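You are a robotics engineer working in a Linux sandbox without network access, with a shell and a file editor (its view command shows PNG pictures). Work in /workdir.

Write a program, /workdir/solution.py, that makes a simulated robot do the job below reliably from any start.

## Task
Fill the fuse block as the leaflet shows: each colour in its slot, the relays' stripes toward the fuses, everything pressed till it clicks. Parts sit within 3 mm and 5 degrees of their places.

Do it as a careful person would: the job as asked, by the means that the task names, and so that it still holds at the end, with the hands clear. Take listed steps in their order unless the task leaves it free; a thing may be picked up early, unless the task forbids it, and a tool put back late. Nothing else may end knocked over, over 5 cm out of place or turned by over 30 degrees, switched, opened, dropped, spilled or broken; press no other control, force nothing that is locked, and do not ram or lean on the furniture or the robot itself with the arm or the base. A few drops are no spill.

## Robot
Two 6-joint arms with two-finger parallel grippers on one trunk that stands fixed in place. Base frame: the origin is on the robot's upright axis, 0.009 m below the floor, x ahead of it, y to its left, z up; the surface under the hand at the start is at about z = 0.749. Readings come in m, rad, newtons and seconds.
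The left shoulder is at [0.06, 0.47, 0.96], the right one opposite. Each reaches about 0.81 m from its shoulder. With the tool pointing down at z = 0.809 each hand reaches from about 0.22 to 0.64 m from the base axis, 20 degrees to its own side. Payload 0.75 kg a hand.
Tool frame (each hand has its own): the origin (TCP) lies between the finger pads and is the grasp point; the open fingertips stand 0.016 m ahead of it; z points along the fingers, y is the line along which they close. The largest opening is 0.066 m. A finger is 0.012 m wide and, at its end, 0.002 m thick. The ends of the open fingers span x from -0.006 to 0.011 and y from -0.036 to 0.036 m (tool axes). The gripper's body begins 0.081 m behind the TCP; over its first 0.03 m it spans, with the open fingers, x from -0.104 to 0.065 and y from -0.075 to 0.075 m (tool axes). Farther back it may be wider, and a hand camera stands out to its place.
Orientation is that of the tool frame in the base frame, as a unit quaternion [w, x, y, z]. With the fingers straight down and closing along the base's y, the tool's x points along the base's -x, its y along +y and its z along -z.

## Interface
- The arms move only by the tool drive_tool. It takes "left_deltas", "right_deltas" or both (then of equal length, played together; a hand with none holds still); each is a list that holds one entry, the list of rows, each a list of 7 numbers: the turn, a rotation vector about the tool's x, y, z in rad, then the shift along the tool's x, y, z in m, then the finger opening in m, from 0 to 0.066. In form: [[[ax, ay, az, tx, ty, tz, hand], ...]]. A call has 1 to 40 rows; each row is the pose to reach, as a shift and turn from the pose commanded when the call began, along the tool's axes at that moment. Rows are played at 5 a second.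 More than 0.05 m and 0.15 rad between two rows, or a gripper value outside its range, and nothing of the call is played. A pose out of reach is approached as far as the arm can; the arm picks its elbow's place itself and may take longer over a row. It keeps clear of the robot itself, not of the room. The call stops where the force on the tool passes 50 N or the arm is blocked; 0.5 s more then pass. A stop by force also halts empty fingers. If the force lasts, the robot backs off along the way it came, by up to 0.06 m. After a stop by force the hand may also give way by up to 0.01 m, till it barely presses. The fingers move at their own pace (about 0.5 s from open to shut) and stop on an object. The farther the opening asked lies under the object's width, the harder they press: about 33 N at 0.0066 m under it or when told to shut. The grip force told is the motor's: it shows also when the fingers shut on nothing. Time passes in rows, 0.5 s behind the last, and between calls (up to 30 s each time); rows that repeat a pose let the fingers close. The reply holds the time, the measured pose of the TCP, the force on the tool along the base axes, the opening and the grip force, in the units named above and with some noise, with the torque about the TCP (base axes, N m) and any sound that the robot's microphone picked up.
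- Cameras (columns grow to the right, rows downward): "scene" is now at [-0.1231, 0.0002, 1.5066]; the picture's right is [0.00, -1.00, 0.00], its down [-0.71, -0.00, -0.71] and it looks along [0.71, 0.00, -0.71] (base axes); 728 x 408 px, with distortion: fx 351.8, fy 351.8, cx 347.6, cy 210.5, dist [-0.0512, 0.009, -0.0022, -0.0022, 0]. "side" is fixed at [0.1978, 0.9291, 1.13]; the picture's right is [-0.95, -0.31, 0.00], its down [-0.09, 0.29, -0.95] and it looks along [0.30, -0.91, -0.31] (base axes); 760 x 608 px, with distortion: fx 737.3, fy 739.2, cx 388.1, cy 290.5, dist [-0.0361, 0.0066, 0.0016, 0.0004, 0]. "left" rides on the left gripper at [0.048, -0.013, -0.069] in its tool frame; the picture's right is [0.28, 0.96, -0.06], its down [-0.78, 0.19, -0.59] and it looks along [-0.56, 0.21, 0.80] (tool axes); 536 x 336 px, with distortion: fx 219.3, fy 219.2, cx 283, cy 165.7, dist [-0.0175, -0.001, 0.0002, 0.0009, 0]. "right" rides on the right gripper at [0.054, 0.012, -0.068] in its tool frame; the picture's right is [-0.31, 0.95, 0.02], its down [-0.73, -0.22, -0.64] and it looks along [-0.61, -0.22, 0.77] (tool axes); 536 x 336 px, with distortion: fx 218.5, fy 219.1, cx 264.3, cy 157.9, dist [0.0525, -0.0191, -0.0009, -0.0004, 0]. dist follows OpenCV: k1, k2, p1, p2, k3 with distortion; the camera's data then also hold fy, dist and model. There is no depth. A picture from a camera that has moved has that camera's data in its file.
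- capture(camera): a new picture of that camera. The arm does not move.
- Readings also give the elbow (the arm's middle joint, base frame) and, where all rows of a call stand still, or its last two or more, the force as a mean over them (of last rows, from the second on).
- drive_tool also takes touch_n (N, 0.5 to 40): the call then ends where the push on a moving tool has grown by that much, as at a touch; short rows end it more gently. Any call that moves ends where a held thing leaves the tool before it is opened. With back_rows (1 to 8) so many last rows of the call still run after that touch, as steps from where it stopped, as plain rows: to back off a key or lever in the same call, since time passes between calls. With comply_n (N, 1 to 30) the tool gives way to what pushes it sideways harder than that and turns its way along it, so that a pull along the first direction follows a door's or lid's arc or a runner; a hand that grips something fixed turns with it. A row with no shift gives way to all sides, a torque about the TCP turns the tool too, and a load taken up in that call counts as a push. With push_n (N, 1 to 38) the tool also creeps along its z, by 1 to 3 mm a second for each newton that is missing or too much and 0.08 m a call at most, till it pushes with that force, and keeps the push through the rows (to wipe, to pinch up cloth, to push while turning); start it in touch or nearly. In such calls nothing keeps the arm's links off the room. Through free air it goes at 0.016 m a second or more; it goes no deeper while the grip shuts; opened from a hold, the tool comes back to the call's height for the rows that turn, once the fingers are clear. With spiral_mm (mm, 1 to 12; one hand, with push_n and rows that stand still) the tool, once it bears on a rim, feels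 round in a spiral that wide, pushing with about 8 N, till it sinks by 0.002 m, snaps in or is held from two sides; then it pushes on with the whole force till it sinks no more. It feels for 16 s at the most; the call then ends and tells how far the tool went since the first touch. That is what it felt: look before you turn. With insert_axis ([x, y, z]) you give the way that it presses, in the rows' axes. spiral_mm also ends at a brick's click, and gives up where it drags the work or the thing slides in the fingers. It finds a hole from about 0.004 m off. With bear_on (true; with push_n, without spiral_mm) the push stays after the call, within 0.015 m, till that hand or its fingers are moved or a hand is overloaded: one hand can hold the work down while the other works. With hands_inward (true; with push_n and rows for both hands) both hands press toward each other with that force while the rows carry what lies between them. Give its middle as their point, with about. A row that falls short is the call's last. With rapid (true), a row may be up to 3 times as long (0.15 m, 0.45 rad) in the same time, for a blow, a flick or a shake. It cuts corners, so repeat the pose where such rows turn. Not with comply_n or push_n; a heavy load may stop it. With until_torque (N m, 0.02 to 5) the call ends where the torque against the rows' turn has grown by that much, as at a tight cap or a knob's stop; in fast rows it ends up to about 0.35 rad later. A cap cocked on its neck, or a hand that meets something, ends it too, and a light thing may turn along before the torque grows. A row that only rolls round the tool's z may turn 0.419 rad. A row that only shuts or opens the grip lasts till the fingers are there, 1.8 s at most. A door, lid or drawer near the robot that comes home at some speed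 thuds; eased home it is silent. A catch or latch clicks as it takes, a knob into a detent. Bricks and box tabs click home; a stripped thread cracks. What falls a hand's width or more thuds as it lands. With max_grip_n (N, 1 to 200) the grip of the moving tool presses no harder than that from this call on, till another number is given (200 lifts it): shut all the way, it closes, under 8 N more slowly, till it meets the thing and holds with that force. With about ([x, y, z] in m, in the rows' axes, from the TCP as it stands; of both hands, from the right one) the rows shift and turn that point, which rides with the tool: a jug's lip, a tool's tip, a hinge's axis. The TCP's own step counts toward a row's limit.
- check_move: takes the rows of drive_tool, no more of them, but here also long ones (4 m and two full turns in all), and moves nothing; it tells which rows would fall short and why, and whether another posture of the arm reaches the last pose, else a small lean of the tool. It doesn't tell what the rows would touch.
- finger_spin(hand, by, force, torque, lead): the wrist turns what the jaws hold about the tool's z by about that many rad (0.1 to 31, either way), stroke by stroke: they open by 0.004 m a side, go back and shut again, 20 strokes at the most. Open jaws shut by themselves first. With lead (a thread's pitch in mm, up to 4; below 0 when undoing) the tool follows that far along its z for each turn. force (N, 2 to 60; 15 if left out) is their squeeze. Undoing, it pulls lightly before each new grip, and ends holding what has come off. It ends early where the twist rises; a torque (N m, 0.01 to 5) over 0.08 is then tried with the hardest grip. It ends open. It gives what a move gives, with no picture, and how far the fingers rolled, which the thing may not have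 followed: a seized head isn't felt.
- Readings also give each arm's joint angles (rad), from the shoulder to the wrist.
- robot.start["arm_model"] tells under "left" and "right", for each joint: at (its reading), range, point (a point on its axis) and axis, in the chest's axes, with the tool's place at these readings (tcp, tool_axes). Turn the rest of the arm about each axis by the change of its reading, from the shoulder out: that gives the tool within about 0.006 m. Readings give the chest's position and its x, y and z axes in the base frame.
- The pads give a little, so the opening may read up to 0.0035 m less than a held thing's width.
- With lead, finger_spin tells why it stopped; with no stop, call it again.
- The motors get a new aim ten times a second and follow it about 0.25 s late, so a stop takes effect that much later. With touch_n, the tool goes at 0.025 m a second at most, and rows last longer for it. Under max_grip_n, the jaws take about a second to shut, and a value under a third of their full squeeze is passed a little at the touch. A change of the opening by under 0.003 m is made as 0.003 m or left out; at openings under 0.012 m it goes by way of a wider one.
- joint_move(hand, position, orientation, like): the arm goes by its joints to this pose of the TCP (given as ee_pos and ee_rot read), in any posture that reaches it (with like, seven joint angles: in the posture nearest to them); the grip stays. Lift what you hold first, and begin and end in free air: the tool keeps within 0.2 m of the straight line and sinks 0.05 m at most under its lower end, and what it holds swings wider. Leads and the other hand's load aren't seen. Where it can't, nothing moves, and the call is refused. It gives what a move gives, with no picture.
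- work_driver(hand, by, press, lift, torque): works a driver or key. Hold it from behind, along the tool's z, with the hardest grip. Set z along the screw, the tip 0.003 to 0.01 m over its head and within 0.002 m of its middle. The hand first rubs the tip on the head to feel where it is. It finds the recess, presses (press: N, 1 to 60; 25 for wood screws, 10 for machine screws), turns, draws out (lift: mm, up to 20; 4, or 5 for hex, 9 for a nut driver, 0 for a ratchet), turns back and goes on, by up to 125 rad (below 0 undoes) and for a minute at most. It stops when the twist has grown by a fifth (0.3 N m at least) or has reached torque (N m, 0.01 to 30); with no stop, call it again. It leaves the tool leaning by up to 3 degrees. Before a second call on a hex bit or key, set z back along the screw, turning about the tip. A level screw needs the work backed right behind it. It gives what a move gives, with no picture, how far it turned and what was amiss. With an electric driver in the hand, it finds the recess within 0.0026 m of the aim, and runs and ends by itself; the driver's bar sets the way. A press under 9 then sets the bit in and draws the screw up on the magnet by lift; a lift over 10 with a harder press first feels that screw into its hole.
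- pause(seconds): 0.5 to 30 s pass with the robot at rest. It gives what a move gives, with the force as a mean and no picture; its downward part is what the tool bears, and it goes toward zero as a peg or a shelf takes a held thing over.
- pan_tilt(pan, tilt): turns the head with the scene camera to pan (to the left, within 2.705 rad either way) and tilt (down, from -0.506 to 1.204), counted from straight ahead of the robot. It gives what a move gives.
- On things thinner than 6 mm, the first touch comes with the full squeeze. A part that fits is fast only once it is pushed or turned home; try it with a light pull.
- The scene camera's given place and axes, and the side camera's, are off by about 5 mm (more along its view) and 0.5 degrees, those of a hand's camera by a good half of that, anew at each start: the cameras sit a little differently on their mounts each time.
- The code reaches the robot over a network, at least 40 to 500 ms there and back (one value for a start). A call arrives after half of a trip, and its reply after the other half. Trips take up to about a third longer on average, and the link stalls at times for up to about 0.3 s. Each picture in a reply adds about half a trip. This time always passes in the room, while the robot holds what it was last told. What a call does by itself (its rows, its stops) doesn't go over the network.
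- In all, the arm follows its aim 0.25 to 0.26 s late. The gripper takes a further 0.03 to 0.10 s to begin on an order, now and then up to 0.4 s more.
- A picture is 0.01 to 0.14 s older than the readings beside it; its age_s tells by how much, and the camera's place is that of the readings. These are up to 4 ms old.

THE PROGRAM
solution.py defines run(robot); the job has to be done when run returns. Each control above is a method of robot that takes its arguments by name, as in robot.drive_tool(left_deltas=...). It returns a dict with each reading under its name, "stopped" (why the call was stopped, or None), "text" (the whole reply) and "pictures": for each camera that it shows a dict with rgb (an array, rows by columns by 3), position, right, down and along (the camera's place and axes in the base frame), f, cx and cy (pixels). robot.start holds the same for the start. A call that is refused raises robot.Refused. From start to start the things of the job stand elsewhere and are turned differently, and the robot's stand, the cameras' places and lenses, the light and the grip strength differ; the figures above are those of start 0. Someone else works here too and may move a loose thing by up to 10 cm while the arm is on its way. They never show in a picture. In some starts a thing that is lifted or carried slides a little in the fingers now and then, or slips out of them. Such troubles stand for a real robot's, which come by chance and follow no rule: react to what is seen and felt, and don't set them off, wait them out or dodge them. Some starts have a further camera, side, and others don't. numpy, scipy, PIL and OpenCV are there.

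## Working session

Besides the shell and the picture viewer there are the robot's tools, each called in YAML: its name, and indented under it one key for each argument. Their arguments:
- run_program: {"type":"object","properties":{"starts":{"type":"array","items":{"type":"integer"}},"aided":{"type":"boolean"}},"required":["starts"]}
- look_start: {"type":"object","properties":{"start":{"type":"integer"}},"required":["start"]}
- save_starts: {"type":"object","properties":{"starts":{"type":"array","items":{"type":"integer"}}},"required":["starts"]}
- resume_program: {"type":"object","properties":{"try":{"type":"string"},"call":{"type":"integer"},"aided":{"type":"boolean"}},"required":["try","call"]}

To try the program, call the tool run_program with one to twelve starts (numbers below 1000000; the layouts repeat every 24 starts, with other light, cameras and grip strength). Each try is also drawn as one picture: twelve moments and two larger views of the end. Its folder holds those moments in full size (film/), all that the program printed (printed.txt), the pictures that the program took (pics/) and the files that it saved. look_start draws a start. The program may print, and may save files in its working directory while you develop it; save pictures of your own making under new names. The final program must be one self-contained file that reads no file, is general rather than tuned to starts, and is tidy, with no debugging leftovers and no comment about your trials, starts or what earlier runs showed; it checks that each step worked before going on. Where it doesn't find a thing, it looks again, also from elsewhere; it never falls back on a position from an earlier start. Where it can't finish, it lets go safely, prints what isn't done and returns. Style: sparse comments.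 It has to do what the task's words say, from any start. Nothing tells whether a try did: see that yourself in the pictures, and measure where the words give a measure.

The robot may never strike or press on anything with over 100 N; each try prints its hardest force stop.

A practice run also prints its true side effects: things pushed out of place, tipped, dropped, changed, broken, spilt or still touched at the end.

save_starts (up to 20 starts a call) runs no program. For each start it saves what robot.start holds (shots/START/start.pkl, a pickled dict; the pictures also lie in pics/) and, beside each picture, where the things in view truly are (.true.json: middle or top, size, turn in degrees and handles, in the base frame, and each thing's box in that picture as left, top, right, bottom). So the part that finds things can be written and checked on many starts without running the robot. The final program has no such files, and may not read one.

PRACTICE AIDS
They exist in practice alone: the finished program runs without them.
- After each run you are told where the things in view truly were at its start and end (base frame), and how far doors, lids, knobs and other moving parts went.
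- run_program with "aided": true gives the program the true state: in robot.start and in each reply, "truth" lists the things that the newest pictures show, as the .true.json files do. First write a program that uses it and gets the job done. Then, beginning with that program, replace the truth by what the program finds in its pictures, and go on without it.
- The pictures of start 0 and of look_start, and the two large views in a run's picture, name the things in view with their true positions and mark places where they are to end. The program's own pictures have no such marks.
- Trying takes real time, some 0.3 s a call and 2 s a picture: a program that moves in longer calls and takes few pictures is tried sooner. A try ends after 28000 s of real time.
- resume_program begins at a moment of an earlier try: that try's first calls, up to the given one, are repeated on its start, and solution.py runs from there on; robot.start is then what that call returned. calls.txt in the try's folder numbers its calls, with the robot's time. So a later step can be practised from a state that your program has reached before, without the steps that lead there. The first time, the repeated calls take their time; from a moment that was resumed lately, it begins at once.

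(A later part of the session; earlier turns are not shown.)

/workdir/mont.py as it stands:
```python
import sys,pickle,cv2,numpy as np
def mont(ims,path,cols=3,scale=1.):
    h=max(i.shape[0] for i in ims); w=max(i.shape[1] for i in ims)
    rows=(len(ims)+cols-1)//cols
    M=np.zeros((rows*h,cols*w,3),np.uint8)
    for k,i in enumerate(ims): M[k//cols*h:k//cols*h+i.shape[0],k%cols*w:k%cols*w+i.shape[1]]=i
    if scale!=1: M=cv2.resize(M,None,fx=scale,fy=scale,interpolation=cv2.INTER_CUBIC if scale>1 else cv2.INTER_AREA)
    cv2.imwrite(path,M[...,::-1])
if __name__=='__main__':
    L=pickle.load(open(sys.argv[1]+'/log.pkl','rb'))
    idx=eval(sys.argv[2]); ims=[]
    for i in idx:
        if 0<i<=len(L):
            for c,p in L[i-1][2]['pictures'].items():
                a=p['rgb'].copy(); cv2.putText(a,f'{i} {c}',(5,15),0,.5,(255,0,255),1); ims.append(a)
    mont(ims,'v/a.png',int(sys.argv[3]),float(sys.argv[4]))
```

```bash
cd /workdir && cat src/55_parts.py && cat src/30_block.py
```

```text
# ---------------------------------------------------------------- the loose parts

COLOURS = "red", "orange", "yellow", "green", "blue", "black", "white"
RED, ORANGE, YELLOW, GREEN, BLUE, BLACK, WHITE, EDGY = range(8)
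PART_HUES = np.array([4, 30, 55, 132, 218])
HUES = np.array([(-2, 17), (27, 11), (54, 15), (132, 32), (218, 24)])


def tints(hue):
    """How well hues match each of the bright colours."""
    return ramp(HUES[:, 1] - abs((hue[..., None] - HUES[:, 0] + 180) % 360 - 180), -3, 3).astype(np.float32)


def find_paints(rig, view):
    """Maps of where each colour, or else corners, show that the table, the trays and the block don't account for."""
    table, plate, rail, plain, gaudy = range(5)
    labels = np.zeros(view.size, np.uint8)
    bodies = [(apply(T, solid), rail if i else plate) for shape, T in rig.trays for i, solid in enumerate(shape.solids)]
    bodies += [(apply(rig.block(), BLOCK.solids[1]), rail), (apply(rig.block(), BLOCK.solids[0]), plain)]
    sheet = apply(rig.leaflet, LEAFLET.points)
    bodies += [(apply(rig.block(), SEATS[-1] + drum(12, (0, 3))), gaudy), (np.r_[sheet, np.minimum(sheet, [9, 9, rig.table])], gaudy),
               (grid((0.1, 0.19), np.linspace(-0.62, 0.62, 30), (rig.table, rig.table + 0.06)), gaudy)]
    bodies += [(apply(rig.block() @ T, kind.shape.solids[0]), gaudy) for kind, T in rig.seated.values()]
    for points, label in bodies:
        view.cover(labels, points, value=label)
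    may_be = [cv2.dilate(np.uint8(labels == label), np.ones((5, 5))) for label in range(5)]

    hue, saturation, value = cv2.split(view.hsv)
    small, bare = view.hsv[2::4, 2::4], ((labels == table) & (view.hidden == 0) & (abs(hue - 45) < 35) & (value > 0.5))[2::4, 2::4]
    weight = bare + np.float32(1e-4)
    for _ in range(3):
        wood = cv2.GaussianBlur(small * weight[..., None], (0, 0), 10) / cv2.GaussianBlur(weight, (0, 0), 10)[..., None]
        weight = (bare / (1 + norm((small - wood) / [10, 0.08, 0.4]) ** 4) + 1e-4).astype(np.float32)
    wood_hue, wood_saturation, wood_value = cv2.split(cv2.resize(wood, view.size[::-1]))
    shade = 0.3 * np.clip(1 - value / wood_value, 0, 0.5)
    richer = ramp(saturation - wood_saturation - shade + 0.02 * np.clip(abs(hue - wood_hue) - 8, 0, 40), 0.07, 0.2)
    paler = ramp(saturation / (wood_saturation + 0.01), 0.7, 0.45)

    paints = np.zeros(view.size + (8,), np.float32)
    paints[..., :5] = tints(hue) * (ramp(saturation * np.minimum(1, 2.5 * value), 0.15, 0.35) * np.where(may_be[table], richer, 1))[..., None]
    paints[..., BLUE] *= np.where(may_be[plate], ramp(saturation, 0.5, 0.62), 1)
    neutral = ramp(saturation, 0.27, 0.17) * np.where(may_be[table], paler, 1) * (1 - may_be[rail])
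    neutral *= 1 - may_be[plate] * tints(hue)[..., BLUE] * ramp(saturation, 0.08, 0.16)
    paints[..., BLACK] = np.maximum(ramp(value, 0.42, 0.28) * ramp(saturation * value, 0.2, 0.12), neutral * ramp(value, 1.1, 0.8))
    paints[..., WHITE] = neutral * ramp(value, 0.6, 0.9)
    paints[..., BLACK:] *= 1 - may_be[plain][..., None]
    paints[..., :BLACK] *= 1 - (may_be[plain] * ramp(saturation * value, 0.4, 0.25))[..., None]
    corners = sum(cv2.cornerMinEigenVal(layer, 7) for layer in cv2.split(view.lab))
    corners *= cv2.erode(np.uint8((labels == table) & (view.hidden == 0)), np.ones((15, 15)))
    paints[..., EDGY] = 0.5 * cv2.morphologyEx(ramp(corners, 2.5, 8), cv2.MORPH_CLOSE, np.ones((21, 21)))
    view.paints = np.uint8(255 * paints * (1 - (may_be[gaudy] | view.hidden))[..., None])
    del view.lab, view.hsv


def spot_paints(rig, views):
    """Places where the views agree on a part-sized patch of one colour: strength, colour, point."""
    step, heights = 0.004, rig.table + np.array([5, 14, 24, 34, 58]) * MM
    votes = []
    for z in heights:
        total, weights = 0, 5
        points = ground_points(z, step)
        for view in views:
            pixels = view.project(points)
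            weight = view.shows(pixels) * (view.depth(points) > 0.02) / np.clip(norm(points - view.T[:3, 3]), 0.15, 0.35) ** 2
            weight *= in_sight(points, view.T[:3, 3], BLOCK.boxes(rig.block())[:1] + LEAFLET.boxes(rig.leaflet)[:1])
            total, weights = total + sample(view.paints, pixels) * weight[..., None], weights + weight[..., None]
        share = (total / weights / 255).astype(np.float32)
        votes.append(cv2.GaussianBlur(share, (0, 0), 0.006 / step) - cv2.GaussianBlur(share, (0, 0), 0.03 / step))
    votes = np.array(votes)
    peaks = np.argwhere((votes == ndimage.maximum_filter(votes, (7, 9, 9, 1))) & (votes > 0.15))
    return sorted(((votes[k, v, u, c], c, np.r_[AREA[0] + step * np.array([u, v]), heights[k]]) for k, v, u, c in peaks),
                  key=lambda spot: -spot[0])


def pale_places(rig):
    """Points over the trays and the block, against which black and white parts hardly show."""
    trays = [apply(T, grid(range(-75, 76, 25), range(-75, 76, 25), [30]) * MM) for shape, T in rig.trays if shape is TRAYS[1]]
    return np.concatenate(trays + [apply(rig.block(), grid(range(-125, 126, 25), range(-50, 51, 25), [15]) * MM)])


class Kind:
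    """A sort of part. Its frame lies in the middle of its body, z away from the blades."""

    def __init__(self, name, body, blades, alike, same, colours, round_=False):
        self.name, self.colours, self.round = name, colours, round_
        self.body, self.shape = Shape([body], 0.006 - 0.002 * round_), Shape([body] + blades, 0.0022)
        self.half = body.max(0)
        self.travel = -self.shape.corners[:, 2].min() - self.half[2] if blades else STUD_HEIGHT
        self.alike, self.same = pose(alike), pose(same)
        self.core = grid(*[(-0.62, 0, 0.62) if round_ else (-0.8, -0.3, 0.3, 0.8)] * 3) * self.half

    def lean(self, T):
        """How far it is from lying or standing level."""
        up = T[2, :3]
        return np.arccos(min(1, max(*abs(up), norm(up[:2]) * self.round)))

    def agree(self, A, B):
        return np.trace((inv(B) @ A @ self.same)[:, :3, :3], 0, 1, 2).max() > 2.91

    def turns(self):
        """All the ways that the body can lie, coarsely; the square ones come first."""
        angles = grid(np.arange(0, 91, 15), np.arange(0, 180, 180 if self.round else 15), np.arange(0, 360, 10))
        tilt, roll, yaw = angles[np.argsort((angles[:, :2] % 90 > 0).sum(1), kind="stable")].T * DEG
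        turns = rot_z(yaw) @ rot_x(tilt) @ rot_z(roll)
        keys = (turns * [0, 0, 1] if self.round else turns).reshape(-1, 9)
        new, kept = np.ones(len(turns), bool), []
        while new.any():
            kept.append(turns[new.argmax()])
            new &= (keys @ (kept[-1] @ self.alike[:, :3, :3]).reshape(-1, 9).T).max(1) < (0.99 if self.round else 2.975)
        return np.array(kept)


def blade(x, y, along_x, width, z):
    a, b = (width / 2, 0.4) if along_x else (0.4, width / 2)
    return slab((x - a, x + a), (y - b, y + b), z)


HALF_TURNS = rot_z(np.array([0, np.pi]))
ROLLS = np.concatenate([rot_x(flip) @ rot_z(np.arange(0, 180, 15) * DEG) for flip in (0, np.pi)])
FUSE = Kind("fuse", slab(14.6, 4.45, 10.8), [blade(x, 0, True, 8, (-23.5, -10.8)) for x in (-8, 8)],
            np.array([np.eye(3), rot_x(np.pi)]), HALF_TURNS, (RED, ORANGE, YELLOW, GREEN, BLUE))
RELAY = Kind("relay", slab(13.8, 13.8, 12.4),
             [blade(x, y, y > 5, 6.3, (-24.5, -12.5)) for x, y in ((0, 8.7), (-8.3, 1), (8.3, 1), (0, -7.9))]
             + [slab(11, (-12.4, -8.5), (12.72, 12.75))],
             Rotation.create_group("O").as_matrix(), np.eye(3)[None], (BLACK, WHITE))
CAN = Kind("can", drum(15, (-15.5, 15.5)), [blade(x, 0, False, 6.3, (-27.5, -15.5)) for x in (-5.9, 5.9)],
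           ROLLS, HALF_TURNS, (WHITE,), True)
CAP = Kind("cap", drum(11, (-10, 10)), [], np.eye(3)[None], rot_z(np.arange(0, 360, 15) * DEG), (RED,), True)
KINDS = FUSE, RELAY, CAN, CAP
LEVEL, LOOSE = [0.004] * 3 + [0.004, 0.004, 0.2], [0.004] * 3 + [0.2] * 3
SURE = 0.75
STRIPE = grid(np.linspace(-9, 9, 7), [-10.5], [12.5]) * MM


class Part:
    """A loose part as fitted to some views: its pose, its colour and how well they bear it out."""

    def __init__(self, kind, T, share, views, boxes):
        self.kind, self.T, self.share = kind, T, share
        self.failed, self.checked, self.plain = [], False, True
        top = np.where(abs(T[2, :3]) == abs(T[2, :3]).max(), np.sign(T[2, :3]) * kind.half, kind.core)
        patches, tops = (self.patches(points, views, boxes) for points in (kind.core, top))
        if kind in (FUSE, CAP):
            tones = np.array([np.median(np.c_[(h + 80) % 360 - 80, s][s >= np.median(s)], 0) for h, s, _ in tops])
            hue, saturation = tones[tones[:, 0].argsort()].T
            weight = ramp(saturation, 0.35, 0.65) + 0.05 * saturation + 1e-6
            weight *= abs(hue - hue[np.searchsorted(weight.cumsum(), weight.sum() / 2)]) < 15
            self.hue = np.average(hue + np.clip(hue, 0, 50) * (saturation - 0.7) / 2, weights=weight)
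            misses = abs(self.hue - PART_HUES)
            self.colour = min(kind.colours, key=lambda colour: misses[colour])
            self.plain = np.diff(np.sort(misses))[0] > 10 and weight.sum() > 0.9
            fills = [np.mean(np.maximum(tints(h)[:, self.colour] * ramp(s, 0.3, 0.65), 0.5 * ramp(s, 0.6, 0.7))) for h, s, _ in patches]
            self.fill = max(ramp(max(fills), 0.1, 0.4), ramp(share, 0.6, 0.8) * (self.colour in (ORANGE, YELLOW)))
        else:
            _, saturation, value = np.concatenate(patches, 1)
            shade = (np.percentile(value, 25) + np.percentile(np.concatenate(tops, 1)[2], 25)) / 2
            self.colour = BLACK if kind is RELAY and shade < 0.95 else WHITE
            self.plain = kind is CAN or abs(shade - 0.95) > 0.15
            self.value = np.array([shade] * 3)  # dev
            self.fill = ramp(np.mean(ramp(saturation * np.minimum(value, 1), 0.3, 0.15)), 0.3, 0.7)
        self.stripe = self.stripe_evidence(views, boxes) if kind is RELAY else 0
        self.score = share + 0.15 * self.stripe + 0.1 * (kind is CAN) * ramp(share, 0.55, 0.7)
        self.worth = self.score - 0.5 * (1 - self.fill)

    def patches(self, points, views, boxes):
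        """Hue, saturation and brightness at these points, for each view that shows them."""
        points = apply(self.T, points)
        seen = [(view, view.project(points[in_sight(points, view.T[:3, 3], boxes)])) for view in views]
        patches = [sample(view.hsv, pixels, None, cv2.INTER_NEAREST)[view.shows(pixels)] for view, pixels in seen if len(pixels)]
        return [patch.T for patch in patches if len(patch) > 5] or [np.array([[270], [0.35], [1]])]

    def explains(self, point, colour):
        """Whether a patch of colour at a point may be this part's body, blades or shadow."""
        foreign = colour in (RED, GREEN, BLUE) and colour != self.colour
        return not foreign and norm(apply(self.T, self.kind.shape.points) - point).min() < 0.014

    def overlaps(self, other):
        points = apply(inv(self.T) @ other.T, other.kind.core)
        low, high = self.kind.shape.corners.min(0), self.kind.half
        return ((points > low) & (points < high)).all(1).mean() > 0.15

    def stripe_evidence(self, views, boxes):
        """From -1, where the views show no stripe at its place, to 1, where they do."""
        total, weights = 0, 0.5
        for view in views:
            points = apply(self.T, np.r_[STRIPE, STRIPE * [1, -1, 1]])
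            pixels = view.project(points)
            weight = ramp(unit(view.T[:3, 3] - points[3]) @ self.T[:3, 2], 0.15, 0.5)
            weight *= np.mean(view.shows(pixels) & in_sight(points, view.T[:3, 3], boxes)) ** 2
            on, off = (sample(view.lab, pixels) @ [0, 1, 0.3]).reshape(2, -1)
            total += weight * (2 * ramp(np.percentile(on, 25) - np.percentile(off, 75), 1.5, 10) - 1)
            weights += weight
        return total / weights


def fit_part(rig, kind, views, point, colour=None, reach=0.016, known=None):
    """The likeliest part of a kind near a point, or None."""
    boxes = rig.fixtures()
    shifts = grid(*[np.arange(-reach, reach + MM, 0.002)] * 3)[::2]
    ball = (point + shifts)[:, None], np.array([kind.half.min()])
    room = rig.clearance(ball, boxes)
    shifts = shifts[(room > -0.006) & (room < 0.014)]
    if not len(shifts):
        return None
    appeal = -norm(shifts) * 5
    for view in views * (colour is not None):
        paint = cv2.GaussianBlur(view.paints[..., colour], (0, 0), 0.006 * view.f[0] / max(view.depth(point), 0.05))
        appeal += sample(paint, view.project(point + shifts)) / 255 / len(views)
    square, starts = abs(kind.turns[:, 2]).max(1) > 0.999, []
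    for turns in (kind.turns[square], kind.turns[~square]):
        poses, near = pose(turns, point), shifts[np.argsort(-appeal)[:90000 // len(turns)]]
        scores = np.concatenate([rate(kind.body, views, chunk, near) for chunk in np.array_split(poses, 8)])
        starts.append(shifted(poses, near[scores.argmax(1)])[np.argsort(-scores.max(1))])

    parts = []
    for spread, starts in ((LEVEL, starts[0][:6]), (LOOSE, np.r_[starts[0][:2], starts[1][:4]])):
        bodies = sorted((refine(kind.body, views, T, spread, boxes=boxes) for T in starts), key=lambda body: -body[1])
        tries = np.concatenate([T @ kind.alike for T, _ in bodies[:3 if kind is FUSE else 1]])
        for T in tries[apply(tries, kind.shape.corners)[..., 2].min(1) > rig.table - 0.009] if bodies[0][1] > 0.33 else ():
            T, share = refine(kind.shape, views, T, spread, boxes=boxes, reaches=(3, 2, 2))
            if spread is LOOSE:
                points = apply(T, kind.shape.points)
                propped = rig.clearance((points, np.zeros(len(points))), boxes, 0) < 0.006
                share -= 0.1 - 0.085 * propped * ramp(kind.lean(T), 4 * DEG, 8 * DEG)
            parts.append(Part(kind, T, share, views, boxes))
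            parts[-1].score += 0.03 * (known is not None and kind.agree(T, known))
    if not parts:
        return None
    best = max(parts, key=lambda part: part.score)
    rivals = [part.score for part in parts if not kind.agree(part.T, best.T)]
    best.margin = best.score - max(rivals, default=0)
    return best


def views_of(rig, views, point, count):
    """A few of the views that show a point well, from sides that differ, cut down to its surroundings."""
    ring = point + grid((-0.016, 0, 0.016), (-0.016, 0, 0.016), [0.004])
    boxes = rig.fixtures()
    places = np.array([view.T[:3, 3] for view in views])
    worth = np.array([np.mean(view.shows(view.project(ring)) & (view.depth(ring) > 0.03)) for view in views]) ** 3
    worth *= in_sight(ring, places[:, None], boxes).mean(1) * [view.f[0] for view in views] / norm(places - point)
    chosen = []
    while len(chosen) < count and worth.max() > 100:
        i = worth.argmax()
        chosen.append(views[i].around(point))
        worth *= ramp(norm(unit(places - point) - unit(places[i] - point)), 0.01, 0.4) ** 0.5
    return chosen


def find_parts(rig, views, spots, wanted):
    """The known parts and those that the views bear out at these spots, none overlapping a better one."""
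    parts, tried = list(rig.parts), []
    for strength, colour, point in spots:
        for kind in KINDS:
            sure = [part for part in parts if part.worth > SURE]
            if (colour not in (*kind.colours, EDGY) or sum(part.kind is kind for part in sure) >= wanted[kind]
                    or any(part.explains(point, colour) for part in sure)
                    or any(other is kind and norm(place - point) < 0.008 for other, place in tried)):
                continue
            tried.append((kind, point))
            shown = views_of(rig, views, point, 4)
            new = fit_part(rig, kind, shown, point, colour if strength and colour != EDGY else None) if len(shown) > 1 else None
            if new and new.worth > (0.68 if new.T[2, 3] > rig.state[2] else 0.5):
                rivals = [part for part in parts if part.overlaps(new) or new.overlaps(part)]
                if all(new.worth > part.worth for part in rivals):
                    parts = [part for part in parts if part not in rivals] + [new]
    return sorted(parts, key=lambda part: -part.worth)


# ---------------------------------------------------------------- the block

BLOCK_HEIGHT, STUD_HEIGHT = 0.0505, 0.017
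BLOCK = Shape([slab(140.5, 67, (-50.5, 0)), slab(150, 75, (-50.5, -46.5))], 0.01)
SEATS = np.array([((c - 2.5) * 0.045, y, 0) for y in (0.0411, -0.0052, -0.0411) for c in range(6)])
SEATS[-1, 1] = -0.0431
LABELS = "FAN HORN PUMP START LAMPS FLASH 60A 30A 40A 20A 50A 30A 20A 50A 20A 60A 40A".split()
BARE_TOP = grid((-90, -45, 0, 45, 90), (-60, -50, -40, -25, -5, 10, 40, 60), [0]) * MM
PRINT_STEP = 0.00025
PRINT_CORNER = np.array([-0.15, -0.075])


def draw_print():
    """The print on the block's top, and its patches (x, y, half width, half height)."""
    X, Y = np.meshgrid(*(np.arange(c, -c, PRINT_STEP) for c in PRINT_CORNER))
    shade, patches = np.full(X.shape, 0.4, np.float32), []
    font = ImageFont.load_default(60)

    def paint(x, y, w, h, grey):
        a = np.clip((w / 2 - abs(X - x)) / PRINT_STEP + 0.5, 0, 1) * np.clip((h / 2 - abs(Y - y)) / PRINT_STEP + 0.5, 0, 1)
        shade[:] += a * (grey - shade)

    for i, ((x, y, _), label) in enumerate(zip(SEATS, LABELS)):
        w, h = (0.0313, 0.0313) if i < 6 else (0.0323, 0.0123)
        paint(x, y, w, h, 0.7)
        paint(x, y, w - 0.0012, h - 0.0012, 0.56)
        if i < 5:
            slots = [(0, 8.7, 7.2, 2.2), (-8.3, 1, 2.2, 7.2), (8.3, 1, 2.2, 7.2), (0, -7.9, 2.2, 7.2)]
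        elif i == 5:
            slots = [(-5.9, 0, 2.2, 7.2), (5.9, 0, 2.2, 7.2)]
        else:
            slots = [(-7.9, 0, 9.4, 2.2), (7.9, 0, 9.4, 2.2)]
        for a, b, sw, sh in np.array(slots) / 1000:
            paint(x + a, y + b, sw + 0.002, sh + 0.002, 0.62)
            paint(x + a, y + b, sw, sh, 0.25)
        patches.append((x, y, w / 2 + 0.003, h / 2 + 0.0015))

        width = (0.0176, 0.0256, 0.026, 0.0292, 0.029, 0.0284, 0.0156)[min(i, 6)]
        centre = np.array([x - 0.0004 * (i > 5), y - h / 2 - 0.0055])
        canvas = Image.new("L", (300, 90))
        ImageDraw.Draw(canvas).text((10, 5), label, 255, font, stroke_width=2)
        size = round(width / PRINT_STEP), round(0.0062 / PRINT_STEP)
        word = cv2.resize(np.array(canvas.crop(canvas.getbbox())), size, interpolation=cv2.INTER_AREA)[::-1]
        u, v = np.round((centre - PRINT_CORNER) / PRINT_STEP - (np.array(size) - 1) / 2).astype(int)
        shade[v:v + size[1], u:u + size[0]] += 0.42 / 255 * word
        patches.append((centre[0], centre[1] - 0.0003, width / 2 + 0.003, 0.0048))
    return shade, np.array(patches)


PRINT, PATCHES = draw_print()


def peak(score):
    """The highest point of a score map, between its cells, or None at its rim."""
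    v, u = np.unravel_index(score.argmax(), score.shape)
    if not (0 < v < score.shape[0] - 1 and 0 < u < score.shape[1] - 1):
        return None
    n = score[v - 1:v + 2, u - 1:u + 2].astype(float)
    twist = (n[2, 2] + n[0, 0] - n[0, 2] - n[2, 0]) / 4
    curve = -np.array([[n[1, 0] + n[1, 2] - 2 * n[1, 1], twist], [twist, n[0, 1] + n[2, 1] - 2 * n[1, 1]]])
    if np.linalg.eigvalsh(curve)[0] < 1e-3:
        return None
    return np.array([u, v]) + np.clip(np.linalg.solve(curve, [n[1, 2] - n[1, 0], n[2, 1] - n[0, 1]]) / 2, -1, 1)


def match_print(view, T, bodies, reach):
    """Finds the print's patches near where a camera at T (block frame) would see them: points, pixels, doubts."""
    d = view.fine_rays() @ T[:3, :3].T.astype(np.float32)
    where = (T[:2, 3] - PRINT_CORNER - T[2, 3] * d[..., :2] / np.minimum(d[..., 2:], -1e-3)) / PRINT_STEP
    soft = cv2.GaussianBlur(PRINT, (0, 0), max(0.5, T[2, 3] / view.f[0] / PRINT_STEP / 4))
    drawn = cv2.remap(soft, where.astype(np.float32), None, cv2.INTER_LINEAR, borderMode=cv2.BORDER_REPLICATE)
    drawn = cv2.GaussianBlur(cv2.resize(drawn, view.size[::-1], interpolation=cv2.INTER_AREA), (0, 0), 0.8)
    grey = cv2.GaussianBlur(view.rgb.astype(np.float32).mean(2), (0, 0), 0.5)
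    grey = cv2.copyMakeBorder(grey, *[reach] * 4, cv2.BORDER_REPLICATE)
    hidden = view.hidden.copy()
    for body in bodies:
        view.cover(hidden, body, T)
    hidden[[0, -1]] = hidden[:, [0, -1]] = 1
    clear = 1 - cv2.dilate(hidden, np.ones((5, 5), np.uint8))
    found = []
    for x, y, a, b in PATCHES:
        corners = np.array([[x - a, y - b, 0], [x + a, y - b, 0], [x + a, y + b, 0], [x - a, y + b, 0]])
        if ((corners - T[:3, 3]) @ T[:3, 2]).min() < 0.01:
            continue
        mask = np.zeros(view.size, np.uint8)
        view.cover(mask, corners, T)
        mask &= clear
        if cv2.countNonZero(mask) < max(40, 0.55 * cv2.contourArea(view.project(corners, T).astype(np.float32))):
            continue
        u, v, w, h = cv2.boundingRect(mask)
        score = cv2.matchTemplate(grey[v:v + h + 2 * reach, u:u + w + 2 * reach], drawn[v:v + h, u:u + w],
                                  cv2.TM_CCOEFF_NORMED, mask=mask[v:v + h, u:u + w].astype(np.float32))
        score = np.nan_to_num(score, posinf=0, neginf=0)
        score[score > 1.001] = 0
        best = peak(score)
        if best is not None and score.max() > 0.6:
            found.append((x, y, 0, *(view.project([x, y, 0], T) + best - reach), np.interp(score.max(), [0.6, 0.8], [0.6, 0.25])))
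    return np.split(np.array(found).reshape(-1, 6), [3, 5], 1)


def track_block(view, guess, bodies, reaches):
    """The camera's pose in the block's frame, how sure it is, and the number of patches that agree."""
    T = guess
    for reach in reaches:
        points, pixels, doubts = match_print(view, T, bodies, reach)
        flow = pixels - view.project(points, T)
        alike = norm(flow[:, None] - flow) < 8
        if alike.sum(1).max(initial=0) < 3:
            return None, None, 0
        weights = alike[(alike @ doubts ** -1).argmax(), :, None] / doubts

        def misses(x):
            return np.r_[((view.project(points, T @ nudge(x)) - pixels) * weights).ravel(),
                         gap(guess, T @ nudge(x)) / ([0.03] * 3 + [0.1] * 3)]

        fit = least_squares(misses, np.zeros(6), loss="cauchy", f_scale=reach / 2, x_scale=[0.001] * 3 + [0.01] * 3)
        T = T @ nudge(fit.x)
    good = norm(view.project(points, T) - pixels) < 0.7
    if good.sum() < 3:
        return None, None, 0
    J = jacobian(lambda x: (view.project(points, T @ nudge(x)) * weights)[good].ravel(), 6)[1]
    return T, np.linalg.inv(J.T @ J + np.eye(6)), good.sum()
```

```bash
cd /workdir && cat nt.sh odd.sh; cat sm.py; ./nt.sh 25 19 125 175 | cut -c1-220
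```

```text
#!/bin/bash
# nt.sh run start from to
awk -v a=$3 -v b=$4 '$1>=a && $1<=b' /workdir/runs/$(printf %03d $1)_start$2/notes.txt | grep -v "N'\]$" | cut -c1-260
#!/bin/bash
cd /workdir; python3 sm.py "$@" | grep -vE "^[0-9]+ s[0-9]+ [a-z-]+ I[lr][34]:\([^)]*\)f[0-9]+ T[0-9./L]+[yz]? (hov0.[45][0-9]* )?((h-[0-9] )+P[0-9]+@[-0-9.]+ OK|down)$" | cut -c1-400
import sys,glob,re
# one line for each step
def steps(d):
    try: t=open(d+'/notes.txt').read()
    except: return []
    return re.split(r'(?m)^(?=\d+ [\d.]+ ====)',t)[1:]
def line(b):
    o=[]; L=b.strip().split('\n'); h=L[0].split(); o.append(f'{h[0]} s{h[4]} {h[6][:3]}-{h[5]}'); press=None
    for l in L[1:]:
        w=l.split()[2:]; r=' '.join(w)
        if not w: continue
        if w[0]!='press' and w[0]!='#' and press: o.append(press); press=None
        if w[0]=='inspect':
            f=re.findall(r' f(\d+)',r); o.append(f"I{w[1][0]}{w[2]}:{w[5][w[5].find('('):] if w[3].split('(')[0]==w[5].split('(')[0] else w[3]+'>'+w[5]}f{f[0] if f else ''}")
        elif w[0]=='plan' and min(float(x) for x in w[1:-2])>60: o.append('inf')
        elif w[0]=='take': o.append(f'T{w[1]}/{w[3]}/{w[4]}'+(f'/L{w[6]}' if w[6]!='0' else '')+('y' if w[-2]=='8.9' else 'z' if float(w[-2])>33 else ''))
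        elif w[0]=='hover' and float(w[1])<.55: o.append('hov'+w[1])
        elif w[0]=='held' and float(w[1])<.5: o.append('held'+w[1]+w[-1])
        elif w[0]=='height': o.append('h%.0f'%float(w[1]))
        elif w[0]=='press': press=f'P{w[1]}@{w[2]}'
        elif w[0]=='block' and w[1]=='0': o.append('b0')
        elif w[0]=='SEATED': o.append('OK')
        elif w[0] in('down','stock','stripes'): o.append(w[0])
        elif w[0].isupper() or w[0]=='tight': o.append(r[:60])
        elif w[0]=='#' and 'snap' not in r and not r.endswith(" N']"): o.append(r[:130])
    return ' '.join(o)
if __name__=='__main__':
  for a in sys.argv[1:]:
    r,_,ss=a.partition('/')
    for d in [f'runs/{int(r):03d}_start{s}' for s in ss.split(',')] if ss else sorted(glob.glob(f'runs/{int(r):03d}_*')):
        S=steps(d); print('##',d,S and S[-1].split('\n')[0])
        for b in S: print(line(b))
125 254.0 SEATED 5
125 254.0 ==== seat 4 relay white cpu 88 wall 410 rss 745
125 254.0  plan 0.5 6.8 inf 1 white-relay(0.38,-0.22,t90,w0.86)
131 266.2  inspect right 3 white-relay(0.38,-0.22,t90,w0.86) -> white-relay(0.38,-0.23,t90,w0.92) [-0.2 -0.4  1.5] 0.38 0 f12 f13 f14
131 266.2  take 6.8 tilt 40 50 lean 0  [ 0.  0. -1.] 27.6 40.6
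133 269.2   hover 0.78 [ 0.4  0.3 -0.8] f15
134 271.0     settle [-0.2  0.6 -0.3]
135 272.9     settle [-0.6  0.2  1. ]
136 274.0   shut -0.7 [-1.3  1.2 -0.3 -4.  -2.1  2.3]
138 276.2   held 0.82 [0.  0.5 0.1] [ 0.  -0.1 -0. ] f16
140 282.3   held 0.88 [ 0.1 -0.   0.1] [ 0. -0.  0.] f17
140 282.3   block 21 0.7 [ 0.5  0.1 -0.  -2.7]
142 284.5   held 0.82 [0.  0.  0.1] [-0.  -0.   0.1] f18
142 284.5   block 18 0.8 [-0.4 -0.1  0.   0.3]
143 286.1     settle [0.6 1.  1.6]
144 287.1     settle [-0.5  0.   1.9]
145 288.2     settle [-0.3  1.   1.7]
146 289.2     settle [-0.7  0.7 -0.4]
147 290.3     settle [-0.4  0.7  0.3]
148 291.9   height -2.5 [0.4 0.6] False
149 296.5   height -2.9 [-0.7  1. ] False
150 297.6   press 12 8.6 [-0.1, -0.1, 12.5] False
151 298.6   press 20 8.1 [3.0, 2.4, 9.4] False
152 299.7   press 27 6.7 [4.8, 4.2, 9.0] False
153 300.9   TWIST 2 6.0
154 302.2    # drive_tool ['heard: pop']
154 302.2   TWIST -2 5.7
155 303.2   press 33 5.3 [1.5, 0.7, 18.9] False
156 304.3   press 38 4.5 [2.3, 0.6, 20.3] False
158 305.1   held 0.72 [0.3 0.  0.1] [ 0.1 -0.1 -0.1] f19
158 305.1   height -7.6 [-0.8  0.1] False
163 316.1   TAMP 9 f20
164 318.1     settle [ 0.7 -0.2  1.6]
165 319.1     settle [1.  0.3 2. ]
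166 320.2     settle [ 0.6  1.1 -2.2]
167 321.2     settle [0.  0.8 0.3]
168 322.9     tips [1.4 2.5 5.2]
169 323.9   press 20 826.0 [-0.2, 0.6, 19.0] False
169 323.9     tips [-1.2  4.3  3.3]
170 325.0   press 27 825.7 [-6.0, 4.2, 24.7] False
170 325.0     tips [-1.9  4.4  2.9]
171 326.0   press 33 825.5 [-7.1, 5.3, 29.2] False
171 326.0     tips [-1.6  4.2  2.7]
172 327.1    # drive_tool ['heard: snap']
172 327.1   press 38 821.8 [0.1, -1.3, 32.2] True
172 327.1     tips [ 0.7  1.  -0.9]
173 327.1   TAMPED True [ 0.9 -0.8 -0.9] f21
175 329.8 SEATED 4
175 329.8 ==== seat 3 relay black cpu 95 wall 522 rss 745
175 329.8  plan 0.5 12.3 7.9 0 black-relay(0.51,0.36,t0,w0.99)
```

```bash
cd /workdir && ./nt.sh 25 16 422 560 | cut -c1-220 | grep -v settle
```

```text
422 810.4 SEATED 11
422 810.4 ==== seat 10 fuse red cpu 191 wall 1115 rss 745
422 810.4  plan 5.8 0.7 0 red-fuse(0.31,0.49,t90,w0.94)
425 818.0     tight way -13.4
429 824.0  inspect left 3 red-fuse(0.31,0.49,t90,w0.94) -> red-fuse(0.30,0.49,t90,w0.92) [-0.8 -0.3 -0.6] 0.33 3 f77 f78 f79
429 824.0  take 6.1 tilt 46 44 lean 0  [0. 3. 2.] 29.2 42.2
431 829.2   hover 0.92 [-0.1  0.7 -0.3] f80
435 835.7   shut -1.1 [ 1.4  1.1  2.  -4.4  2.9 -4.7]
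437 837.8   held 0.83 [ 0.5 -0.3  0.4] [-0.   0.1  0. ] f81
439 844.7   held 0.77 [-0.   0.1  0.2] [ 0.   0.1 -0. ] f82
439 844.7   block 7 2.8 [ 0.6 -0.9  0.   2.4]
441 847.0   held 0.77 [-0.2 -0.1  0.2] [ 0.   0.1 -0. ] f83
441 847.0   block 7 1.2 [-0.4  0.2 -0.   0.2]
448 857.9   height -2.1 [-1.2 -0. ] False
449 862.7   height -2.8 [-0.8 -0.2] False
450 863.8   press 12 8.4 [5.9, -8.6, 8.5] False
451 864.9   press 20 7.2 [5.4, -7.9, 16.0] False
452 866.0   press 27 4.4 [-0.9, 0.7, 16.3] False
453 867.1   press 33 3.7 [4.9, -7.1, 19.1] False
454 868.3   press 38 3.6 [3.1, -6.4, 21.6] False
456 869.5   held 0.77 [-0.2  0.1  0.1] [ 0.   0.1 -0. ] f84
456 869.5   height -8.6 [0.3 0.3] False
460 874.8   TAMP 7 f85
466 883.4     tips [0.4 0.5 4.2]
467 884.5   press 20 835.6 [1.0, -2.0, 17.9] False
467 884.5     tips [0.2 0.1 2.9]
468 885.6   press 27 833.8 [-3.7, 3.6, 22.9] False
468 885.6     tips [-0.3 -1.2  1.1]
469 886.7   press 33 832.7 [4.6, -5.9, 27.9] False
470 886.7   TAMPED False [-2.6 -1.6 -0.1] f86
478 899.2  inspect left 3 red-fuse(0.52,0.02,t0,w0.92) -> red-fuse(0.52,0.02,t1,w0.86) [-0.5  1.8 -1.2] 0.2 3 f87 f88 f89
478 899.2   SILENT [-0.0005  0.0018  0.0018]
478 899.2 SEATED 10
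478 899.2 ==== seat 9 fuse yellow cpu 197 wall 1237 rss 745
478 899.2  plan 2.7 7.4 1.1 inf 2 yellow-fuse(0.56,-0.19,t0,w0.77)
487 922.6  inspect right 4 yellow-fuse(0.56,-0.19,t0,w0.77) -> yellow-fuse(0.56,-0.18,t0,w0.69) [ -0.4   4.5 -12.8] 0.06 53 f90 f91 f92 f93
487 922.6  take 13.7 tilt 38 38 lean 0  [-0. -4.  5.] 29.2 42.2
489 929.0   hover 0.65 [1.9 0.4 0.1] f94
493 935.2   shut -1.1 [ -6.1  -5.7   2.7  -0.7 -18.7  -2.5]
495 937.3     wide 0.36 0.84 [ 0.3  6.2  0.4 80.9  0.2  1.2]
495 937.3   held 0.84 [5.1 0.3 3.4] [ 0.1  4.6 -0. ] f95
497 940.5   held 0.85 [-0.1 -0.1 -0. ] [-0.  0.  0.] f96
497 940.5   block 6 1.7 [-1.  -0.2  0.1 -2.1]
499 942.8   held 0.83 [ 0. -0.  0.] [-0.  0.  0.] f97
499 942.8   block 8 1.1 [-0.1 -0.4  0.1  0. ]
505 951.9   height -2.4 [-1.4  1.8] False
506 956.6   height -7.8 [ 1.6 -1.6] False
507 957.7   press 12 -5.2 [4.0, 5.9, 7.9] False
508 958.8   press 20 -5.7 [3.4, 5.8, 18.3] False
509 959.9   press 27 -6.2 [5.3, 6.5, 24.8] False
510 961.1   press 33 -6.5 [3.9, 4.6, 32.2] False
511 962.2   press 38 -6.8 [-1.1, -2.9, 36.6] False
513 963.1   held 0.86 [0.  0.1 0. ] [ 0.  0. -0.] f98
513 963.1   height -15.2 [-0.  -3.6] False
518 974.3   TAMP 9 f99
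525 983.9     tips [0.1 0.7 0.3]
526 985.0   press 20 820.0 [2.8, -2.5, 14.0] False
526 985.0     tips [ -4.7  -0.6 -13.2]
527 985.0   TAMPED False [ -2.4   3.8 -13.2] f100
535 995.4  inspect left 3 yellow-fuse(0.50,0.06,t0,w0.69) -> yellow-fuse(0.50,0.07,t90,w0.89) [ 1.8  4.5 -9.8] 0.15 57 f101 f102 f103
535 995.4   SILENT None
535 995.4 ==== seat 9 fuse yellow cpu 210 wall 1349 rss 745
541 1004.7  inspect left 3 yellow-fuse(0.50,0.07,t90,w0.89) -> yellow-fuse(0.50,0.07,t90,w0.81) [0.3 0.3 3. ] 0.15 58 f104 f105 f106
541 1004.7  take 10.6 tilt 0 90 lean 0  [-0. -2. -4.] 29.2 42.2
543 1008.1   hover 0.91 [ 0.8 -2.7 -0.3] f107
547 1014.5   shut -1.1 [-1.1  1.1  3.  19.  -7.5 -7. ]
549 1016.7   held 0.84 [ 0.6 -0.3  0.4] [ 0.1 -0.  -0.3] f108
552 1022.8   down [-0.2  0.8 -0.5]
554 1026.0 ==== seat 9 fuse yellow cpu 214 wall 1382 rss 745
554 1026.0  plan 2.7 9.4 2.0 inf 2 yellow-fuse(0.27,0.00,t90,w0.81)
```

```bash
cd /workdir && ./nt.sh 25 11 901 990 | cut -c1-200 | grep -v settle; cat lib.py; cat t11.py; cat fv.py
```

```text
901 1515.4 ==== seat 10 fuse red cpu 275 wall 2163 rss 745
901 1515.4  plan 0.5 5.4 1 red-fuse(0.27,0.00,t90,w0.90)
907 1529.2  inspect left 3 red-fuse(0.27,0.00,t90,w0.90) -> red-fuse(0.27,-0.00,t90,w0.92) [ 0.2 -0.2  0.1] 0.34 5 f188 f189 f190
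907 1529.2  take 5.4 tilt 52 38 lean 0  [0. 4. 2.] 29.2 42.2
909 1535.0   hover 0.83 [-0.2 -0.6 -0.2] f191
914 1541.2   shut -1.1 [ 1.7 -1.1  1.5  4.6 14.5  2.3]
916 1543.1   held 0.82 [-0.5  0.  -0.2] [ 0.   0.1 -0. ] f192
918 1548.1   held 0.81 [0.  0.2 0. ] [-0.   0.2  0. ] f193
918 1548.1   block 9 3.2 [-0.2  0.3  0.   1.8]
920 1550.1   held 0.84 [-0.   0.1  0.1] [-0.   0.2  0. ] f194
920 1550.1   block 8 1.3 [ 0.2 -0.1  0.   0.8]
926 1557.9   height -3.2 [0.1 0.1] False
927 1558.9   press 12 4.4 [8.7, -3.8, 9.7] False
928 1559.8   press 20 4.5 [8.9, -3.7, 4.1] False
929 1560.8   press 27 11.9 [7.0, -3.9, -0.9] False
930 1562.0   TWIST 2 11.6
931 1563.3   TWIST -2 11.7
933 1564.2   held 0.87 [-0.  0.  0.] [ 0.   0.1 -0. ] f195
933 1564.2   height 7.3 [5. 1.] False
934 1564.2   FAILED f196
937 1567.2   held 0.84 [-0.1 -0.1 -0. ] [ 0.   0.1 -0.1] f197
937 1567.2   block 8 1.1 [-0.2  0.1 -0.  -0.6]
939 1569.2   held 0.88 [0.1 0.  0.1] [-0.   0.1  0. ] f198
939 1569.2   block 7 0.8 [ 0.  -0.2  0.  -0.9]
945 1577.8   height -3.8 [0.6 0.7] False
946 1578.8   press 12 4.6 [-8.0, 5.8, 9.5] False
947 1579.8   press 20 4.5 [10.1, -3.3, 7.3] False
948 1580.8   press 27 4.6 [-12.4, 6.9, -0.3] False
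949 1581.8   press 33 20.8 [-7.6, 4.6, 1.9] False
950 1583.0   press 38 34.7 [5.3, -2.9, -1.1] False
952 1583.9   held 0.81 [-0.1 -0.   0.1] [-0.   0.2  0. ] f199
952 1583.9   height 40.6 [12.7 -0.9] False
953 1583.9   FAILED f200
956 1586.8   held 0.76 [-0.1 -0.  -0. ] [ 0.   0.  -0.1] f201
956 1586.8   block 9 0.4 [-0.3  0.1 -0.   1.6]
958 1588.9   held 0.84 [ 0.1 -0.   0.2] [-0.   0.1 -0. ] f202
958 1588.9   block 8 1.0 [0.4 0.3 0.  0.1]
965 1598.2   height -5.0 [-0.1  0. ] False
966 1599.1   press 12 5.3 [5.5, -3.0, 7.0] False
967 1600.1   press 20 4.6 [-9.0, 3.9, 9.6] False
968 1601.1   press 27 3.5 [8.7, -2.8, 12.4] False
969 1602.1   press 33 3.5 [10.8, -5.0, 4.6] False
970 1603.0   press 38 3.6 [-6.7, 3.2, -0.9] False
972 1603.8   held 0.87 [ 0.1  0.  -0. ] [-0.  -0.2  0. ] f203
972 1603.8   height -7.6 [-0.1 -1.1] False
976 1608.4   TAMP 10 f204
983 1616.8     tips [-2.8 -0.8  4.8]
984 1617.8    # drive_tool ['heard: snap']
984 1617.8   press 20 835.9 [-5.5, 2.8, 19.2] True
984 1617.8     tips [-0.6 -0.3 -0.3]
984 1617.8     tips [-0.6 -0.3 -0.3]
985 1617.8   TAMPED True [ 0.6 -0.3 -0.3] f205
987 1620.2 SEATED 10
987 1620.2 ==== seat 11 fuse green cpu 288 wall 2361 rss 745
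987 1620.2  plan 2.3 0 green-fuse(0.71,0.39,t90,w0.83)
import os; os.environ["OPENBLAS_NUM_THREADS"]="1"
import glob,json,sys
for f in sorted(glob.glob('/workdir/src/[1-9]*.py'))+['/workdir/src/dbg.py']: exec(compile(open(f).read(),f,'exec'))
from mont import mont
S=[0,24,1,25,2,3,4,5,6,7,8,9,34,11,12,13,14,15,16,17,18,19,20,21,22,23]
def truth(s):
    T={}
    for f in glob.glob(f'/workdir/shots/{s}/pics/*.true.json'):
        for t in json.load(open(f))['things']: T[tuple(t['centre'])]=t
    return list(T.values())
def start(s): return pickle.load(open(f'/workdir/shots/{s}/start.pkl','rb'))
class Fake:
    def __init__(s,n): s.start=start(n) if isinstance(n,int) else n

import os
if os.path.exists('/workdir/v/a.png'): os.remove('/workdir/v/a.png')
RUNS={int(d.split('start')[1]):d for d in sorted(glob.glob('/workdir/runs/01[678]_*'))}
def data(s): return load(RUNS[s]+'/data.pkl')
def prep(s):
    D=data(s); rig=D['rig']
    for v in D['cal']+D['leaf']+D['survey']+[v for t,vs in D['close'] for v in vs]+[D['scene'],D['scene2']]: v.T=rig.camera(v)
    return D,rig
def pmap(f,xs):
    import multiprocessing as mp
    with mp.get_context('fork').Pool(2) as p: return p.map(f,xs,1)
cv2.setNumThreads(0)
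def prep2(s):
    D,rig=prep(s); grey={}
    D['all']=D['cal']+D['leaf']+D['survey']+[v for t,vs in D['close'] for v in vs]+[D['scene'],D['scene2']]
    P=apply(rig.block(),grid((-90,-45,0,45,90),(-60,-50,-40,-25,-5,10,40,60),[0])*MM)
    for arm in rig.arms+[None]:
        grey[arm]=np.median([np.median(sample(v.rgb,v.project(P))[v.shows(v.project(P))],0) for v in D['cal']+[D['scene']] if v.arm is arm],0)
    for v in D['all']: v.grey=grey[v.arm]
    f=f'/workdir/cache/trays{s}.pkl'
    if not os.path.exists(f): pickle.dump([(TRAYS.index(sh),T) for sh,T in find_trays(rig,D['scene'],D['survey'])],open(f,'wb'))
    rig.trays=[(TRAYS[i],T) for i,T in pickle.load(open(f,'rb'))]
    rig.cast=0.
    f=f'/workdir/cache/leaf{s}.pkl'
    if not os.path.exists(f): rig.fit_leaflet(D['survey']+D['leaf']+[D['scene']]); pickle.dump(rig.leaflet,open(f,'wb'))
    rig.leaflet=pickle.load(open(f,'rb'))
    return D,rig
PAL=np.array([(255,0,0),(255,128,0),(255,255,0),(0,255,0),(0,80,255),(200,0,255),(255,255,255)])
def pv(v): return np.clip(v.paints@PAL,0,255).astype(np.uint8)
def check(r,s,n): return Un(io.BytesIO(load(f'/workdir/runs/{r:03d}_start{s}/check.pkl')[n])).load()
exec(open('lib.py').read())
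COL=[5,6,5,5,6,6, 4,3,1,2,0,3, 2,0,2,4,1,0]; WANT=list(zip(SOCKETS,COL))
def one(s):
    D,rig=prep2(s); rig.parts=[p for p in load(f'cache/parts{s}.pkl') if p.worth>.58 and p.T[0,3]<.8]; t0=time.time(); out=[]; tot=0
    for p in rig.parts: p.failed=[]
    order=[5]+list(range(5))+list(range(6,18))
    for n,seat in enumerate(order):
        kind,c=WANT[seat]; R=[Route(rig,o,order[n:order.index(o)]) for o in order[n:] if WANT[o]==WANT[seat]]; r=R[0]
        ps=sorted([p for p in rig.parts if p.kind is kind],key=lambda p:p.colour!=c)
        if ps:
            ps=[p for p in ps if p.colour==ps[0].colour]; R=R[:len(ps)]
            p=ps[linear_sum_assignment(np.minimum([[x.start(p).cost for p in ps] for x in R],60))[1][0]]; t=r.start(p)
            rig.parts.remove(p); fin=min(f.min() for f in r.finish.values()); tot+=min(t.cost,60)
            if t.cost>11 or fin>2.5 or t.askew:
                keep=rig.parts; rig.parts=[]; c1=Route(rig,seat).start(p).cost; rig.parts=keep
                keep=rig.seated; rig.seated={}; c2=Route(rig,seat).start(p).cost; rig.seated=keep
                e=effort(rig,t.arm,(p.T@t.grip)[None],np.array([t.width]),rig.obstacles(),.4,PICK_GAPS)[0][0]
                out.append(f"{t.cost:.1f}"+'z'*(not t.firm)+'A'*t.askew+f'[{seat} e{e:.1f} alone{c1:.1f} empty{c2:.1f} {p.T[:2,3].round(2)} {p.T[2,2]:.1f}]')
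        rig.seated[seat]=kind,r.homes[0]
    print(s,round(time.time()-t0),round(tot),*out)
pmap(one,eval(sys.argv[1]) if sys.argv[1:] else sorted(RUNS))
# fv.py [-s size] [-f] run:idx,idx-idx ...
exec(open('lib.py').read())
def unfilm(v):
    v=copy.copy(v); v.rgb=cv2.imdecode(v.rgb,1); v.hidden=cv2.imdecode(v.hidden,0); return v
if __name__=='__main__':
    ims=[]; size=160; full=False; half=.032; bare=False
    for a in sys.argv[1:]:
        if a=='-f': full=True; continue
        if a=='-b': bare=True; continue
        if a[:2]=='-s': size=int(a[2:]); continue
        if a[:2]=='-h': half=float(a[2:]); continue
        r,ix=a.split(':'); r,s=r.split('/'); F=load(f'runs/{int(r):03d}_start{s}/film.pkl')
        for x in ix.split(','):
            x=x.split('-')
            for i in range(int(x[0]),min(len(F),int(x[-1])+1)):
                v,k,T=F[i]; v=unfilm(v)
                if full:
                    im=v.rgb.copy(); bare or draw(im,k.shape,v,T); cv2.putText(im,f'{s}:{i}',(2,12),0,.45,(255,0,255),1); ims.append(im)
                else: ims.append(crop(v,T[:3,3],[] if bare else [(k.shape,T)],size,half,f'{s}:{i}'))
    mont(ims,'v/a.png',min(len(ims),3 if full else 1600//size))
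```

```bash
cd /workdir && grep -h "TAMP" runs/02[0-5]_*/notes.txt | wc -l; grep "TAMPED" runs/02[0-5]_*/notes.txt | cut -c1-120; grep -h "heard" runs/0*/notes.txt | sed 's/.*# //' | sort | uniq -c | sort -rn | head
```

```text
44
runs/022_start0/notes.txt:361 622.3   TAMPED False [ 1.   0.  11.1] f65
runs/022_start1/notes.txt:606 1074.5   TAMPED False [  6.3   4.4 -21.1] f132
runs/022_start1/notes.txt:728 1276.2   TAMPED False [ -8.4 -10.7 -21.3] f159
runs/022_start3/notes.txt:458 845.0   TAMPED True [ 1.4 -1.3  0.3] f95
runs/022_start3/notes.txt:820 1454.6   TAMPED True [ 0.5 -0.7  1.3] f170
runs/022_start5/notes.txt:153 304.4   TAMPED False [2.5 3.6 4.6] f16
runs/022_start5/notes.txt:239 444.2   TAMPED True [-0.1  1.1 -1.3] f39
runs/022_start6/notes.txt:702 1460.6   TAMPED True [ 3.4 -5.2  0.9] f149
runs/025_start11/notes.txt:362 672.7   TAMPED False [1.7 1.8 8.2] f60
runs/025_start11/notes.txt:412 736.7   TAMPED False [1.4 1.  8.6] f73
runs/025_start11/notes.txt:468 810.7   TAMPED True [-0.2  1.9 -0. ] f86
runs/025_start11/notes.txt:519 889.2   TAMPED False [-0.1  1.1  3.8] f96
runs/025_start11/notes.txt:570 960.0   TAMPED False [ 0.3 -1.7  6.8] f109
runs/025_start11/notes.txt:625 1034.4   TAMPED True [1.7 0.1 3. ] f122
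runs/025_start11/notes.txt:771 1275.5   TAMPED True [ 1.8 -1.9 -1. ] f156
runs/025_start11/notes.txt:985 1617.8   TAMPED True [ 0.6 -0.3 -0.3] f205
runs/025_start16/notes.txt:470 886.7   TAMPED False [-2.6 -1.6 -0.1] f86
runs/025_start16/notes.txt:527 985.0   TAMPED False [ -2.4   3.8 -13.2] f100
runs/025_start18/notes.txt:203 416.9   TAMPED True [ 3.1  1.1 -0.7] f27
runs/025_start19/notes.txt:173 327.1   TAMPED True [ 0.9 -0.8 -0.9] f21
runs/025_start19/notes.txt:340 608.4   TAMPED True [3.8 0.5 1.2] f57
runs/025_start7/notes.txt:345 690.4   TAMPED True [ 1.3 -1.1  1.5] f62
    289 drive_tool ['heard: snap']
      7 drive_tool ['heard: snap', 'stops so far: 2, the hardest at 94 N']
      1 drive_tool ['heard: snap', 'stops so far: 1, the hardest at 94 N']
      1 drive_tool ['heard: snap', 'stopped in row 2 (left hand): the force on the tool passed its limit at 50 N (the readings are from after the stop); the commanded pose is now the measured one']
      1 drive_tool ['heard: pop']
```

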